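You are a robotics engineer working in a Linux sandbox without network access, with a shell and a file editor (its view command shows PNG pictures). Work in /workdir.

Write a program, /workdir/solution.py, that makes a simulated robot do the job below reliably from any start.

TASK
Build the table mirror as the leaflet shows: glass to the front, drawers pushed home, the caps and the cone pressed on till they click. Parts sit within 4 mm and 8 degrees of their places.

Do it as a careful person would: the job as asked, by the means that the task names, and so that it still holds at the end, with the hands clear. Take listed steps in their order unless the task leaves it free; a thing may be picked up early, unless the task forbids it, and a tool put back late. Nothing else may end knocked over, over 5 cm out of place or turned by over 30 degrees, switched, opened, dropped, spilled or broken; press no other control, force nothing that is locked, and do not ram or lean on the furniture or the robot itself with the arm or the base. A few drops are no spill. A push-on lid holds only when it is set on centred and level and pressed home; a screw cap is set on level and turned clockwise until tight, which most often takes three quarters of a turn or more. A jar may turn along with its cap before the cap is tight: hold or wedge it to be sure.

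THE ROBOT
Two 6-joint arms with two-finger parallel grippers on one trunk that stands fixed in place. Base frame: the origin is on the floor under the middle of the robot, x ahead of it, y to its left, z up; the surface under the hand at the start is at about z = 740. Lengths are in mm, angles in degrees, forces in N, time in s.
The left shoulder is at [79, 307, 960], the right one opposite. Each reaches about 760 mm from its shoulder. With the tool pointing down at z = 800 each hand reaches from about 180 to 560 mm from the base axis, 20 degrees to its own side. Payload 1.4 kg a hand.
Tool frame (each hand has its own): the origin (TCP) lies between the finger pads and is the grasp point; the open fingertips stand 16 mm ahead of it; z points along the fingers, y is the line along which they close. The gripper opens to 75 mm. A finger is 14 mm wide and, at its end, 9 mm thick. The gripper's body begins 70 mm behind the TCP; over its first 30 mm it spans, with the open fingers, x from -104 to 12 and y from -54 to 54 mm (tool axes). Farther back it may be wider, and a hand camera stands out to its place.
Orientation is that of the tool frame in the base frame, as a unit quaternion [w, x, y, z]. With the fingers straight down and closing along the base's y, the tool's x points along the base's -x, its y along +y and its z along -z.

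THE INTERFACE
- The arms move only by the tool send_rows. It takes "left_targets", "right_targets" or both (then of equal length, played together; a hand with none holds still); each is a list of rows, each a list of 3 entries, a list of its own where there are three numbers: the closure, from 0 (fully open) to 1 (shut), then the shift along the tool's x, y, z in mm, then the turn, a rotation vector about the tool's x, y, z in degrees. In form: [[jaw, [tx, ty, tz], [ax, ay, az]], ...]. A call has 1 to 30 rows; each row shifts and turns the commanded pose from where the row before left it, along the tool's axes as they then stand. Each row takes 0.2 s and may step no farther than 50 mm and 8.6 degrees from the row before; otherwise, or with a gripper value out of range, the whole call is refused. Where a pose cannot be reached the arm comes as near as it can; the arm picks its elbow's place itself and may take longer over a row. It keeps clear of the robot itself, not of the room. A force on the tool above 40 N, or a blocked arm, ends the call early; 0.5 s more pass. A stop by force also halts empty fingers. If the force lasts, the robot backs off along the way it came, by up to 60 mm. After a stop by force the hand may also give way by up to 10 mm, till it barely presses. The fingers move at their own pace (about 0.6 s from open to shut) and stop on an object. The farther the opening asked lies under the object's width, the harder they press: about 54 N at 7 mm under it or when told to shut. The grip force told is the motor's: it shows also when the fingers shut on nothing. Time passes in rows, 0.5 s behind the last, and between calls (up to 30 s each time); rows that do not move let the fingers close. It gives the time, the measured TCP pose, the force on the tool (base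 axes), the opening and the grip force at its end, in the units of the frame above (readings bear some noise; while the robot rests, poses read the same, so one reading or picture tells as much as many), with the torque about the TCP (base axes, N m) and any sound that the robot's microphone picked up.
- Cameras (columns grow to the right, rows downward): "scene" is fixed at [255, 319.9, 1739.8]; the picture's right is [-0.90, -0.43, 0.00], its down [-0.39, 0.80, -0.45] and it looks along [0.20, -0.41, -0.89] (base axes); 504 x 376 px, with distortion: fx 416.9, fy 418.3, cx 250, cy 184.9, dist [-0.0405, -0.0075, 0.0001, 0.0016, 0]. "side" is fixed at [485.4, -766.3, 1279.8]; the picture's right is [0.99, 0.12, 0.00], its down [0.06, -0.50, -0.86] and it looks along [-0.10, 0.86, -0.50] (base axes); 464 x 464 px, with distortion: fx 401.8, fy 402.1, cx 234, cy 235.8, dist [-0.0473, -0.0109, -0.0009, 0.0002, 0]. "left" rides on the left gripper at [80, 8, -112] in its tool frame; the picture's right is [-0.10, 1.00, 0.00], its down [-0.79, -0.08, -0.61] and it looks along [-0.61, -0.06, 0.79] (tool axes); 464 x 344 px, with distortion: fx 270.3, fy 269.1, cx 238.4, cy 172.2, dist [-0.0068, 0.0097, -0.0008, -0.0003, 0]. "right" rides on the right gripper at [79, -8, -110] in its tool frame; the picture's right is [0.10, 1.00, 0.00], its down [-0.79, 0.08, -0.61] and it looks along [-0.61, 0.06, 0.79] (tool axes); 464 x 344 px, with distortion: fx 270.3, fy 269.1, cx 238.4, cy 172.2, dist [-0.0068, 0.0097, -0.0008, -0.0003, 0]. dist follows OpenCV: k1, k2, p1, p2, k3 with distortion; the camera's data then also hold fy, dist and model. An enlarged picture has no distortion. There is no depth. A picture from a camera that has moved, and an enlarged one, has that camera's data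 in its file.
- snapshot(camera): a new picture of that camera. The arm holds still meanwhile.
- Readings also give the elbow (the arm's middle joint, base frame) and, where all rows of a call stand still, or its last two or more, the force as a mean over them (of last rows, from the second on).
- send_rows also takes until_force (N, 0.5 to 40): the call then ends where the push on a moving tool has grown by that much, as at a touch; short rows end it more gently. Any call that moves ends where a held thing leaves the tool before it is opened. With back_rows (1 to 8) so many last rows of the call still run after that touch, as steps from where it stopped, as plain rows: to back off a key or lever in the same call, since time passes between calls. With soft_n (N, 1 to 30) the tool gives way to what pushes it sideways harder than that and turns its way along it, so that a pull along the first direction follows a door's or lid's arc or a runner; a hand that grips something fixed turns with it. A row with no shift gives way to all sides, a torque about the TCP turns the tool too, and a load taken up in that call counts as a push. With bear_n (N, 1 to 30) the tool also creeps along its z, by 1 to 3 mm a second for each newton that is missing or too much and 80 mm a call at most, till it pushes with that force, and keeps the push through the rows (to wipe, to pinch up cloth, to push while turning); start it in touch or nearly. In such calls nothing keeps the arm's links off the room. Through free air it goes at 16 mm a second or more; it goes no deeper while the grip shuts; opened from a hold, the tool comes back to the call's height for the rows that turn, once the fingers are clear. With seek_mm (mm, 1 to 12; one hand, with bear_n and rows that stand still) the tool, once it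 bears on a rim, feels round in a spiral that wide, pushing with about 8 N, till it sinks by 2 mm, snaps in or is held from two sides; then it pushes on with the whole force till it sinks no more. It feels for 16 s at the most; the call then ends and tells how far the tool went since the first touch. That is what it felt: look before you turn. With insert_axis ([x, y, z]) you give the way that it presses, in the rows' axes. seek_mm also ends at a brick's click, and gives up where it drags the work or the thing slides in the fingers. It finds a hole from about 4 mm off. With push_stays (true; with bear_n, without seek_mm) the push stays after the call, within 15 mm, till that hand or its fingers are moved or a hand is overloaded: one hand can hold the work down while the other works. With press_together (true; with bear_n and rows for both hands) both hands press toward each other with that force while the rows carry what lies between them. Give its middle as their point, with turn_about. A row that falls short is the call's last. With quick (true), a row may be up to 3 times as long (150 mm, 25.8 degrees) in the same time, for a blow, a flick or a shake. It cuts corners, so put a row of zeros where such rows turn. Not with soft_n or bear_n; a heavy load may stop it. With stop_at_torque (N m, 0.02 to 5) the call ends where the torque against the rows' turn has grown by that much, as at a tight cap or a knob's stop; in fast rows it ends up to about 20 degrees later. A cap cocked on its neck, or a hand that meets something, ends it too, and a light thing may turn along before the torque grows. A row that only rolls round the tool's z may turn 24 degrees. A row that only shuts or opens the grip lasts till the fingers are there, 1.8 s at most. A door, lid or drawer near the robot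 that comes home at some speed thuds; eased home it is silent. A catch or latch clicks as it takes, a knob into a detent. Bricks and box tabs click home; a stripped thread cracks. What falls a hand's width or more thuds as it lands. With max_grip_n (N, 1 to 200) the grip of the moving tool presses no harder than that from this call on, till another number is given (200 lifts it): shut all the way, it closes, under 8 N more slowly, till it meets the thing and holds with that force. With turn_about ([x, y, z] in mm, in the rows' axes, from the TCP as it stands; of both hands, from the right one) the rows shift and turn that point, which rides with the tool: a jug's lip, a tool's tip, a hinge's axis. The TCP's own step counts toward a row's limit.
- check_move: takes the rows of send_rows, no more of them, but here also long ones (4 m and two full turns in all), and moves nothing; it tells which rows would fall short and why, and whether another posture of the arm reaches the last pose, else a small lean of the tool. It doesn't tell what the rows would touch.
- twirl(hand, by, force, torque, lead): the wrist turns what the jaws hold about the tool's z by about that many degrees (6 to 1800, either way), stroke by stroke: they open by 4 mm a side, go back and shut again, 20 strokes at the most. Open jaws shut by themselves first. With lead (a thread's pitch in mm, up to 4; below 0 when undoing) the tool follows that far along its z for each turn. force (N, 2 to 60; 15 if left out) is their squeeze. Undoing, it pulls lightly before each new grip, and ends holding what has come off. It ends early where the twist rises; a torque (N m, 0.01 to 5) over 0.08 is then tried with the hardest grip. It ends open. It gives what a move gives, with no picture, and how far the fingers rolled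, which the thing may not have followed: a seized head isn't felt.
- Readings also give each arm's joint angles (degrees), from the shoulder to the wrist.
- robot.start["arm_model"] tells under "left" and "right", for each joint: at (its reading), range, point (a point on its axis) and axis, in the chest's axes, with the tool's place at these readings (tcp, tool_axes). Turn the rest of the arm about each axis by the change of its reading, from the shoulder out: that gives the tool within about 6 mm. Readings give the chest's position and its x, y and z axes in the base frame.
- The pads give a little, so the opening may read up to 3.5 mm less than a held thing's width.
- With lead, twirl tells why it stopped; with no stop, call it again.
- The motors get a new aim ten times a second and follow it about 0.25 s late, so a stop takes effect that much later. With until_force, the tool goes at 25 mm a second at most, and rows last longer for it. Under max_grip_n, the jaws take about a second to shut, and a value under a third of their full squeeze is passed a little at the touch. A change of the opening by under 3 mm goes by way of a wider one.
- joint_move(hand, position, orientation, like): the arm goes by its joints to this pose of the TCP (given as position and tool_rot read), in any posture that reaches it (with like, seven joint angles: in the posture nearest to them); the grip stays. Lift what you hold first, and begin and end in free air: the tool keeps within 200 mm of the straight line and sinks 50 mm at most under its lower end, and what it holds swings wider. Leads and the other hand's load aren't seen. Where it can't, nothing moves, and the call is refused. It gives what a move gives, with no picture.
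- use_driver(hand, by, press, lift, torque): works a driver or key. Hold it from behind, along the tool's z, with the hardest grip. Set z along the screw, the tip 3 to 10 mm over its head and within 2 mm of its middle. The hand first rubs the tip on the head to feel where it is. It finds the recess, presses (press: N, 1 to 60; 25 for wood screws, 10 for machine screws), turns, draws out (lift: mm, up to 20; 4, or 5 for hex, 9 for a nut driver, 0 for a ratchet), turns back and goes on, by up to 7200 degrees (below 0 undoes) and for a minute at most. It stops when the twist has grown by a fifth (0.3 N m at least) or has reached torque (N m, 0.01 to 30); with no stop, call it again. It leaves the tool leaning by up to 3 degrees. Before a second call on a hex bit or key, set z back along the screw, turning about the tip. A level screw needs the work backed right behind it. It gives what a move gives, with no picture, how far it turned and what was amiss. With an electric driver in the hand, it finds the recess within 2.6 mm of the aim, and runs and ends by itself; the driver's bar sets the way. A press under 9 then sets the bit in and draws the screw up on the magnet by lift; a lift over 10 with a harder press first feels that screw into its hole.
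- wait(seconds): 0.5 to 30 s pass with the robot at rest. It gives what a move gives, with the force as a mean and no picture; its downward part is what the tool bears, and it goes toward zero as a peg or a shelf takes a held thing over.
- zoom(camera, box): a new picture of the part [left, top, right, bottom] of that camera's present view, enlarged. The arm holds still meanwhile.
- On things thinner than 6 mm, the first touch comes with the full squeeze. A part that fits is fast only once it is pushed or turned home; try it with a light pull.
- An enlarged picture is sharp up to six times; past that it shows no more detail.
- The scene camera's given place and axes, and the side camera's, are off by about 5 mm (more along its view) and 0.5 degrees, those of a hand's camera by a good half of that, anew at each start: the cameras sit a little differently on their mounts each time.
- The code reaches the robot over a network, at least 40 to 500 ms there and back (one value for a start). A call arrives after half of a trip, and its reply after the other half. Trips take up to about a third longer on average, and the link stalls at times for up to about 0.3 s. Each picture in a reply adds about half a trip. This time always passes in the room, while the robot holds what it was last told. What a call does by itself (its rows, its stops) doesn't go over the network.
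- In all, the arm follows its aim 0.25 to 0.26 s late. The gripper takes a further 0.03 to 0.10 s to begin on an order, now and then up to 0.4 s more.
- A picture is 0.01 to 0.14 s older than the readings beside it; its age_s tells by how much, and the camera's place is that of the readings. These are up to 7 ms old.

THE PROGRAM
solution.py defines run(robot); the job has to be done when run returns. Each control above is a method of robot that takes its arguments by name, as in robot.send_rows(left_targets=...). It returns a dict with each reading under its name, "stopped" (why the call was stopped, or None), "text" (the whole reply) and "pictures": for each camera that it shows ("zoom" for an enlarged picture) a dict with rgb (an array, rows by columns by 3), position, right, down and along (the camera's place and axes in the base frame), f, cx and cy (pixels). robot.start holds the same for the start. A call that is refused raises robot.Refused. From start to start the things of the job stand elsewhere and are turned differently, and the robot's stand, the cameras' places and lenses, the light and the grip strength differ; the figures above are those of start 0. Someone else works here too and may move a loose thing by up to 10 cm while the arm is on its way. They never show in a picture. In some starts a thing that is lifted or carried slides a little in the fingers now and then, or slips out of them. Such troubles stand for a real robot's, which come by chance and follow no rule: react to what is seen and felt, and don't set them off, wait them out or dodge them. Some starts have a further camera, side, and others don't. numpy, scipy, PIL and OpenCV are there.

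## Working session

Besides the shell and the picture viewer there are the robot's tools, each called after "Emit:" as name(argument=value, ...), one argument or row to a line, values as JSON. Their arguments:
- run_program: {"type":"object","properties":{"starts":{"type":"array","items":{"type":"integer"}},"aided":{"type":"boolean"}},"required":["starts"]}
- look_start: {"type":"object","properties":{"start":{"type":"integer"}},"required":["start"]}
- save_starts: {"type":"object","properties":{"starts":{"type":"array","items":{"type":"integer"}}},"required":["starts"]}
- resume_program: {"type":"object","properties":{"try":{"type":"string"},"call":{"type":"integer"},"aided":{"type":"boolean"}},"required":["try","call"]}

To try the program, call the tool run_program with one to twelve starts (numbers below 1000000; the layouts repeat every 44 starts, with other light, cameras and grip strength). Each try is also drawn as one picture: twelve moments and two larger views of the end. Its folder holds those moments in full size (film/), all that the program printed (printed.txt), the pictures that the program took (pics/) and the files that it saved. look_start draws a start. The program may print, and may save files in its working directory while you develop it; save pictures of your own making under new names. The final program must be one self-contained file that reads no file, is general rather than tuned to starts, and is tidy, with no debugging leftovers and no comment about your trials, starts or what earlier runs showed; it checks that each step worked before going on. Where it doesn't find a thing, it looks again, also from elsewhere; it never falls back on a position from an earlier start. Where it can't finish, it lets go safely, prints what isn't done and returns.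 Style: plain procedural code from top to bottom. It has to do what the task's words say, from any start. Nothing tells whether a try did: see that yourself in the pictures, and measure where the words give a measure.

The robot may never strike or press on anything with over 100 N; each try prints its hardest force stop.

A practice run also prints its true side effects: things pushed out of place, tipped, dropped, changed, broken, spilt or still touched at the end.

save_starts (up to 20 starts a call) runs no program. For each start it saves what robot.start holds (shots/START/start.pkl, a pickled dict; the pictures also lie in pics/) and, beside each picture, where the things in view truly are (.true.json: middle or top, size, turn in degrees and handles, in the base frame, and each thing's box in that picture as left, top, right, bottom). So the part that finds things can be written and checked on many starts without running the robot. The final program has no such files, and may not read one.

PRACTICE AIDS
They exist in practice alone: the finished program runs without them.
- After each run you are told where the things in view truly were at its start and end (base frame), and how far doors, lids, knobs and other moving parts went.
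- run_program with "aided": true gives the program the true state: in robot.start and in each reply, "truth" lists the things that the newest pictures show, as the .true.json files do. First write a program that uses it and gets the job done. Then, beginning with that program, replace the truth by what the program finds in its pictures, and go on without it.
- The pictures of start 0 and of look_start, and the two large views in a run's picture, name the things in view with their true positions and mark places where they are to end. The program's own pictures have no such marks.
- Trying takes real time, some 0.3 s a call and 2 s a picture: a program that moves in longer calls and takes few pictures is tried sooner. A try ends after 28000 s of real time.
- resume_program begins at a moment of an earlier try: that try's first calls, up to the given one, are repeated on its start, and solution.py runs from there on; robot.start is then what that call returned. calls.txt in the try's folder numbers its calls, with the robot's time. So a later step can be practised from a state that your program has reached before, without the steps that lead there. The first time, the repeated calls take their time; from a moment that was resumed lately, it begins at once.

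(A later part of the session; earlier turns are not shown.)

Emit:
run_program(
  starts=[140,141,142,143],
  aided=true,
)

```text
start 140: the program ran to its end; ended at 56 s after 32 calls; force stops 0; side effects: none; picture: runs/039_start140/film.png
truly, at the start (base frame, mm): cream drawer chest middle [418.0, -79.0, 785.0], turned -12.0 degrees; green mini drawer middle [349.0, 185.0, 765.0], turned -89.0 degrees; pink mini drawer middle [511.0, 179.0, 765.0], turned -133.0 degrees; purple mini drawer middle [350.0, 95.0, 765.0], turned -89.0 degrees; gold mirror post middle [438.0, -233.0, 805.0], turned -89.0 degrees; gold mirror post middle [439.0, -313.0, 805.0], turned -89.0 degrees; round pink mirror middle [528.0, -272.0, 812.0], turned -89.0 degrees; blue earring dish middle [619.0, 18.0, 748.0], turned 1.0 degrees; white post cap middle [348.0, -221.0, 759.0], turned 90.0 degrees; white post cap middle [338.0, -270.0, 759.0], turned -89.0 degrees; yellow ring cone middle [353.0, -349.0, 773.0], turned 28.0 degrees; wooden parts stand middle [483.0, -273.0, 781.0], turned -89.0 degrees; white washing basket middle [525.0, 390.0, 785.0], turned -180.0 degrees; lilac t-shirt middle [547.0, 398.0, 788.0]; green felt board middle [425.0, -69.0, 744.0], turned -89.0 degrees; folded lilac t-shirt middle [469.0, -584.0, 769.0], turned -89.0 degrees
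truly, at the end (base frame, mm): cream drawer chest middle [418.0, -79.0, 785.0], turned -12.0 degrees; green mini drawer middle [349.0, 185.0, 765.0], turned -89.0 degrees; pink mini drawer middle [511.0, 179.0, 765.0], turned -133.0 degrees; purple mini drawer middle [350.0, 95.0, 765.0], turned -89.0 degrees; gold mirror post middle [438.0, -233.0, 805.0], turned -89.0 degrees; gold mirror post middle [439.0, -313.0, 805.0], turned -89.0 degrees; round pink mirror middle [528.0, -272.0, 812.0], turned -89.0 degrees; blue earring dish middle [619.0, 18.0, 748.0], turned 1.0 degrees; white post cap middle [348.0, -221.0, 759.0], turned 90.0 degrees; white post cap middle [338.0, -270.0, 759.0], turned -89.0 degrees; yellow ring cone middle [353.0, -349.0, 773.0], turned 28.0 degrees; wooden parts stand middle [483.0, -273.0, 781.0], turned -89.0 degrees; green felt board middle [425.0, -69.0, 744.0], turned -89.0 degrees; folded lilac t-shirt middle [469.0, -584.0, 769.0], turned -89.0 degrees; folded lilac t-shirt middle [486.0, -579.0, 749.0], turned -91.0 degrees; white washing basket middle [525.0, 390.0, 785.0], turned -180.0 degrees
CRASH TypeError: 'NoneType' object is not subscriptable

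start 141: the program ran to its end; ended at 46 s after 32 calls; force stops 0; side effects: none; picture: runs/039_start141/film.png
truly, at the start (base frame, mm): cream drawer chest middle [351.0, -9.0, 785.0], turned 177.0 degrees; green mini drawer middle [344.0, 250.0, 765.0], turned -91.0 degrees; pink mini drawer middle [494.0, 224.0, 765.0], turned 88.0 degrees; purple mini drawer middle [343.0, 160.0, 765.0], turned -91.0 degrees; gold mirror post middle [422.0, -171.0, 805.0], turned -91.0 degrees; gold mirror post middle [421.0, -251.0, 805.0], turned -91.0 degrees; round pink mirror middle [511.0, -212.0, 812.0], turned -91.0 degrees; blue earring dish middle [528.0, 140.0, 756.0], turned -14.0 degrees; white post cap middle [336.0, -152.0, 759.0], turned -158.0 degrees; white post cap middle [321.0, -205.0, 759.0], turned -91.0 degrees; yellow ring cone middle [321.0, -265.0, 773.0], turned -91.0 degrees; wooden parts stand middle [466.0, -211.0, 781.0], turned -91.0 degrees; green felt board middle [413.0, -6.0, 744.0], turned -91.0 degrees; folded lilac t-shirt middle [469.0, -534.0, 769.0], turned -89.0 degrees; folded lilac t-shirt middle [486.0, -529.0, 749.0], turned -91.0 degrees
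truly, at the end (base frame, mm): cream drawer chest middle [351.0, -9.0, 785.0], turned 177.0 degrees; green mini drawer middle [344.0, 250.0, 765.0], turned -91.0 degrees; pink mini drawer middle [494.0, 224.0, 765.0], turned 88.0 degrees; purple mini drawer middle [343.0, 160.0, 765.0], turned -91.0 degrees; gold mirror post middle [422.0, -171.0, 805.0], turned -91.0 degrees; gold mirror post middle [421.0, -251.0, 805.0], turned -91.0 degrees; round pink mirror middle [511.0, -212.0, 812.0], turned -91.0 degrees; blue earring dish middle [528.0, 140.0, 756.0], turned -14.0 degrees; white post cap middle [336.0, -152.0, 759.0], turned -158.0 degrees; white post cap middle [321.0, -205.0, 759.0], turned -91.0 degrees; yellow ring cone middle [321.0, -265.0, 773.0], turned -91.0 degrees; wooden parts stand middle [466.0, -211.0, 781.0], turned -91.0 degrees; green felt board middle [413.0, -6.0, 744.0], turned -91.0 degrees; white washing basket middle [525.0, 440.0, 785.0], turned -180.0 degrees; folded lilac t-shirt middle [469.0, -534.0, 769.0], turned -89.0 degrees
CRASH TypeError: 'NoneType' object is not subscriptable

start 142: the program ran to its end; ended at 256 s after 136 calls; force stops 0; side effects: none; picture: runs/039_start142/film.png
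truly, at the start (base frame, mm): cream drawer chest middle [581.0, 146.0, 785.0], turned 60.0 degrees; green mini drawer middle [409.0, 332.0, 765.0], turned 65.0 degrees; pink mini drawer middle [560.0, 315.0, 765.0], turned -90.0 degrees; purple mini drawer middle [413.0, 225.0, 765.0], turned -90.0 degrees; gold mirror post middle [495.0, -105.0, 805.0], turned -90.0 degrees; gold mirror post middle [495.0, -185.0, 805.0], turned -90.0 degrees; round pink mirror middle [585.0, -145.0, 812.0], turned -90.0 degrees; blue earring dish middle [433.0, -30.0, 756.0], turned -95.0 degrees; white post cap middle [395.0, -80.0, 759.0], turned -90.0 degrees; white post cap middle [397.0, -150.0, 759.0], turned -102.0 degrees; yellow ring cone middle [395.0, -200.0, 773.0], turned -90.0 degrees; green felt board middle [485.0, 60.0, 744.0], turned -90.0 degrees; folded lilac t-shirt middle [519.0, -434.0, 769.0], turned -89.0 degrees; folded lilac t-shirt middle [536.0, -429.0, 749.0], turned -91.0 degrees; wooden parts stand middle [540.0, -145.0, 781.0], turned -90.0 degrees
truly, at the end (base frame, mm): cream drawer chest middle [581.0, 146.0, 785.0], turned 60.0 degrees; green mini drawer middle [409.0, 332.0, 765.0], turned 65.0 degrees; pink mini drawer middle [560.0, 315.0, 765.0], turned -90.0 degrees; purple mini drawer middle [413.0, 225.0, 765.0], turned -90.0 degrees; gold mirror post middle [495.0, -105.0, 805.0], turned -90.0 degrees; gold mirror post middle [495.0, -185.0, 805.0], turned -90.0 degrees; round pink mirror middle [585.0, -145.0, 812.0], turned -90.0 degrees; blue earring dish middle [433.0, -30.0, 756.0], turned -95.0 degrees; white post cap middle [360.0, -96.0, 760.0], turned 139.0 degrees; white post cap middle [323.0, 108.0, 751.0], turned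 49.0 degrees; yellow ring cone middle [395.0, -200.0, 773.0], turned -90.0 degrees; green felt board middle [485.0, 60.0, 744.0], turned -90.0 degrees; wooden parts stand middle [540.0, -145.0, 781.0], turned -90.0 degrees; folded lilac t-shirt middle [519.0, -434.0, 769.0], turned -89.0 degrees; folded lilac t-shirt middle [536.0, -429.0, 749.0], turned -91.0 degrees
CRASH TypeError: 'NoneType' object is not subscriptable

start 143: the program ran to its end; ended at 521 s after 279 calls; force stops 0; side effects: none; picture: runs/039_start143/film.png
truly, at the start (base frame, mm): cream drawer chest middle [458.0, 1.0, 785.0], turned 71.0 degrees; green mini drawer middle [468.0, 243.0, 765.0], turned -92.0 degrees; pink mini drawer middle [615.0, 238.0, 765.0], turned -92.0 degrees; purple mini drawer middle [465.0, 153.0, 765.0], turned -92.0 degrees; gold mirror post middle [535.0, -180.0, 805.0], turned -92.0 degrees; gold mirror post middle [532.0, -260.0, 805.0], turned -92.0 degrees; round pink mirror middle [624.0, -223.0, 812.0], turned -92.0 degrees; blue earring dish middle [602.0, -46.0, 756.0], turned 106.0 degrees; white post cap middle [436.0, -151.0, 759.0], turned -92.0 degrees; white post cap middle [453.0, -202.0, 759.0], turned 73.0 degrees; yellow ring cone middle [451.0, -289.0, 773.0], turned 0.0 degrees; green felt board middle [531.0, -15.0, 744.0], turned -92.0 degrees; folded lilac t-shirt middle [569.0, -534.0, 769.0], turned -89.0 degrees; folded lilac t-shirt middle [586.0, -529.0, 749.0], turned -91.0 degrees
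truly, at the end (base frame, mm): cream drawer chest middle [458.0, 1.0, 785.0], turned 71.0 degrees; green mini drawer middle [468.0, 243.0, 765.0], turned -92.0 degrees; pink mini drawer middle [615.0, 238.0, 765.0], turned -92.0 degrees; purple mini drawer middle [465.0, 153.0, 765.0], turned -92.0 degrees; gold mirror post middle [536.0, -180.0, 805.0], turned -92.0 degrees; gold mirror post middle [533.0, -260.0, 805.0], turned -92.0 degrees; round pink mirror middle [624.0, -223.0, 812.0], turned -92.0 degrees; blue earring dish middle [602.0, -46.0, 756.0], turned 106.0 degrees; white post cap middle [449.0, -182.0, 759.0], turned 66.0 degrees; white post cap middle [364.0, -202.0, 753.0], turned -122.0 degrees; yellow ring cone middle [452.0, -289.0, 773.0], turned 0.0 degrees
Trouble: the cap 1 is not seen where it was
Trouble: the cap 1 is not seen where it was
The mirror is built.
```

```bash
cd /workdir && for s in 142 143; do echo == $s; grep -n "TILT\|TAKE\|TROUBLE\|SEEK cap\|max_grip_n': [0-9.]*}.*\|lag" runs/039_start$s/debug.txt | grep -v "40}" | sed 's/SEEK \(cap . .\).* at /SEEK \1 at /' | cut -c1-190 | tail -42; done
```

```text
== 142
17:[11] SEEK cap 1 1 at [ 398.6 -150.9  759. ] up [-0. -0.  1.] t0 true [([395.0, -80.0, 759.0], 0), ([397.0, -150.0, 759.0], 0)]
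18:[11] SEEK cap 2 1 at [396.7 -80.7 759. ] up [-0. -0.  1.] t0 true [([395.0, -80.0, 759.0], 0), ([397.0, -150.0, 759.0], 0)]
35:[32] TAKE cap 1 left pitch 48 w 26.61384255622203 cost 4.1 t=46
58:[49]    lag [-0.3 -0.9 -0.7]
69:[59] SEEK cap 1 2 at [324.5 107.7 758.8] up [-0. -0.  1.] t0 true [([395.0, -80.0, 759.0], 0), ([323.0, 108.0, 751.0], 178)]
70:[59] TILT cap 1 0
71:[59] TILT cap 1 0
72:[59] TILT END cap 1 0
73:[59] TAKE cap 2 left pitch -24 w 26.613842556222032 cost 1.7 t=83
95:[75]    lag [-0.9 -0.7  0. ]
105:[84] SEEK cap 2 2 at [373.1 107.3 759.6] up [ 0.1  0.5 -0.8] t147 true [([371.0, 107.0, 760.0], 146), ([323.0, 108.0, 751.0], 179)]
106:[84] TILT cap 2 147
107:[84] TAKE cap 2 left pitch 8 w 26.61384255622203 cost 16.1 t=126
127:[98]    lag [-2.4  0.7 -0.2]
128:[99]   l 1 d[0. 0. 0.] {'max_grip_n': 4} p[396.4 120.9 782.8] F[-2.   0.8  2.3] gap 26.3 
130:[100]    lag [-4.3  8.1 -7.3]
140:[109] SEEK cap 2 2 at [404.2 139.5 759.5] up [ 0.1 -0.2 -1. ] t170 true [([402.0, 140.0, 759.0], 180), ([323.0, 108.0, 751.0], 180)]
141:[109] TILT cap 2 170
142:[109] TAKE cap 2 right pitch 40 w 26.613842556222032 cost 14.7 t=172
164:[125]    lag [ 0.8  2.2 -3.6]
165:[126]   r 1 d[0. 0. 0.] {'max_grip_n': 4} p[359.9 -91.1 765.1] F[0.7 2.8 6.6] gap 26.5 
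167:[127]    lag [11.7  6.7 -8.7]
177:[136] SEEK cap 2 2 at [360.8 -95.7 760.4] up [ 0.2 -0.9 -0.4] t112 true [([360.0, -96.0, 760.0], 112), ([323.0, 108.0, 751.0], 180)]
178:[136] TILT END cap 2 112
179:[136] TAKE cap 1 t=220
== 143
121:[99] TILT cap 1 177
122:[99] TAKE cap 1 left pitch 48 w 26.613842556222032 cost 16.7 t=152
143:[114]    lag [-0.3 -0.4 -0.5]
144:[115]   l 1 d[0. 0. 0.] {'max_grip_n': 2.5} p[ 395.4 -149.   776.6] F[-0.2  0.   2.3] gap 26.4 
146:[116]    lag [-4.3 10.6 -8.8]
157:[126] SEEK cap 1 2 at [ 407.3 -145.1  761.9] up [-0.8  0.5  0.3] t74 true [([409.0, -145.0, 759.0], 180), ([453.0, -202.0, 759.0], 0)]
158:[126] TILT cap 1 74
159:[126] TAKE cap 1 left pitch 40 w 26.61384255622203 cost 4.7 t=199
164:[130] TROUBLE the cap 1 is not seen where it was
179:[147] SEEK cap 1 2 at [ 408.3 -145.9  760.1] up [ 0.1 -0.2 -1. ] t168 true [([409.0, -145.0, 759.0], 180), ([453.0, -202.0, 759.0], 0)]
180:[147] TILT cap 1 168
181:[147] TAKE cap 1 right pitch -16 w 26.613842556222036 cost 16.6 t=233
204:[164]    lag [-0.2  1.4 -1.7]
205:[165]   r 1 d[0. 0. 0.] {'max_grip_n': 2.5} p[ 407.9 -149.   753.1] F[-2.4  0.6  2. ] gap 26.5 
207:[166]    lag [-4.7  3.8 -5.6]
217:[175] SEEK cap 1 2 at [ 389.5 -158.2  761.3] up [ 0.7  0.5 -0.4] t114 true [([391.0, -158.0, 761.0], 113), ([453.0, -202.0, 759.0], 0)]
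218:[175] TILT cap 1 114
219:[175] TAKE cap 1 right pitch 8 w 26.61384255622203 cost 16.1 t=280
239:[189]    lag [-1.   0.1 -2.7]
240:[190]   r 1 d[0. 0. 0.] {'max_grip_n': 2.5} p[ 405.1 -145.2  762.5] F[-1.3  0.   7.3] gap 26.9 
242:[191]    lag [-9.2 16.3 -4.2]
252:[200] SEEK cap 1 2 at [ 416.7 -140.1  759.8] up [ 0. -0. -1.] t178 true [([418.0, -140.0, 759.0], 180), ([453.0, -202.0, 759.0], 0)]
253:[200] TILT END cap 1 178
254:[200] TAKE cap 2 right pitch 40 w 26.613842556222032 cost 7.4 t=313
275:[215]    lag [ 1.2 -0.4 -5.4]
285:[224] SEEK cap 2 2 at [ 359.3 -200.8  758.9] up [ 0. -0.  1.] t0 true [([418.0, -140.0, 759.0], 180), ([363.0, -202.0, 753.0], 129)]
286:[224] TILT cap 2 0
287:[224] TILT cap 2 0
288:[224] TILT END cap 2 0
289:[224] TILT cap 1 178
290:[224] TAKE cap 1 right pitch 8 w 26.613842556222032 cost 17.0 t=347
311:[239]    lag [ 0.5  0.4 -3.2]
312:[240]   r 1 d[0. 0. 0.] {'max_grip_n': 2.5} p[ 447.6 -183.1  765.9] F[ 0.5 -0.1  5.3] gap 26.6 
314:[241]    lag [ 9.7  4.1 -0.2]
324:[250] SEEK cap 1 2 at [ 442.4 -147.1  760.1] up [ 0.2  0.1 -1. ] t166 true [([443.0, -147.0, 759.0], 180), ([363.0, -202.0, 753.0], 129)]
325:[250] TILT cap 1 166
326:[250] TAKE cap 1 right pitch 8 w 26.613842556222032 cost 18.1 t=382
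349:[267]    lag [ 0.5 -0.9 -2.6]
350:[268]   r 1 d[0. 0. 0.] {'max_grip_n': 2.5} p[ 443.3 -182.7  762.7] F[-3.4 -2.  12.3] gap 26.7 
352:[269]    lag [32.  18.9 -3.3]
362:[278] SEEK cap 1 2 at [ 446.  -181.2  762.6] up [-0.8  0.6 -0.1] t95 true [([449.0, -182.0, 759.0], 180), ([364.0, -202.0, 753.0], 130)]
363:[278] TILT END cap 1 95
```

```bash
cd /workdir; ls; ls runs | tail -5; wc -l src/*
```

```text
hook.py
pics
runs
shots
solution.py
src
start0
tools
v
038_start139
039_start140
039_start141
039_start142
039_start143
      0 src/__pycache__
    358 src/cell.py
    220 src/debug.py
     63 src/dev0.py
     33 src/dev1.py
    259 src/find.py
     76 src/geo.py
     12 src/head.txt
    671 src/job.py
     56 src/kin.py
    270 src/move.py
    149 src/parts.py
    386 src/plan.py
    346 src/see.py
    140 src/shape.py
   3039 totalwc: src/__pycache__: Is a directory
```

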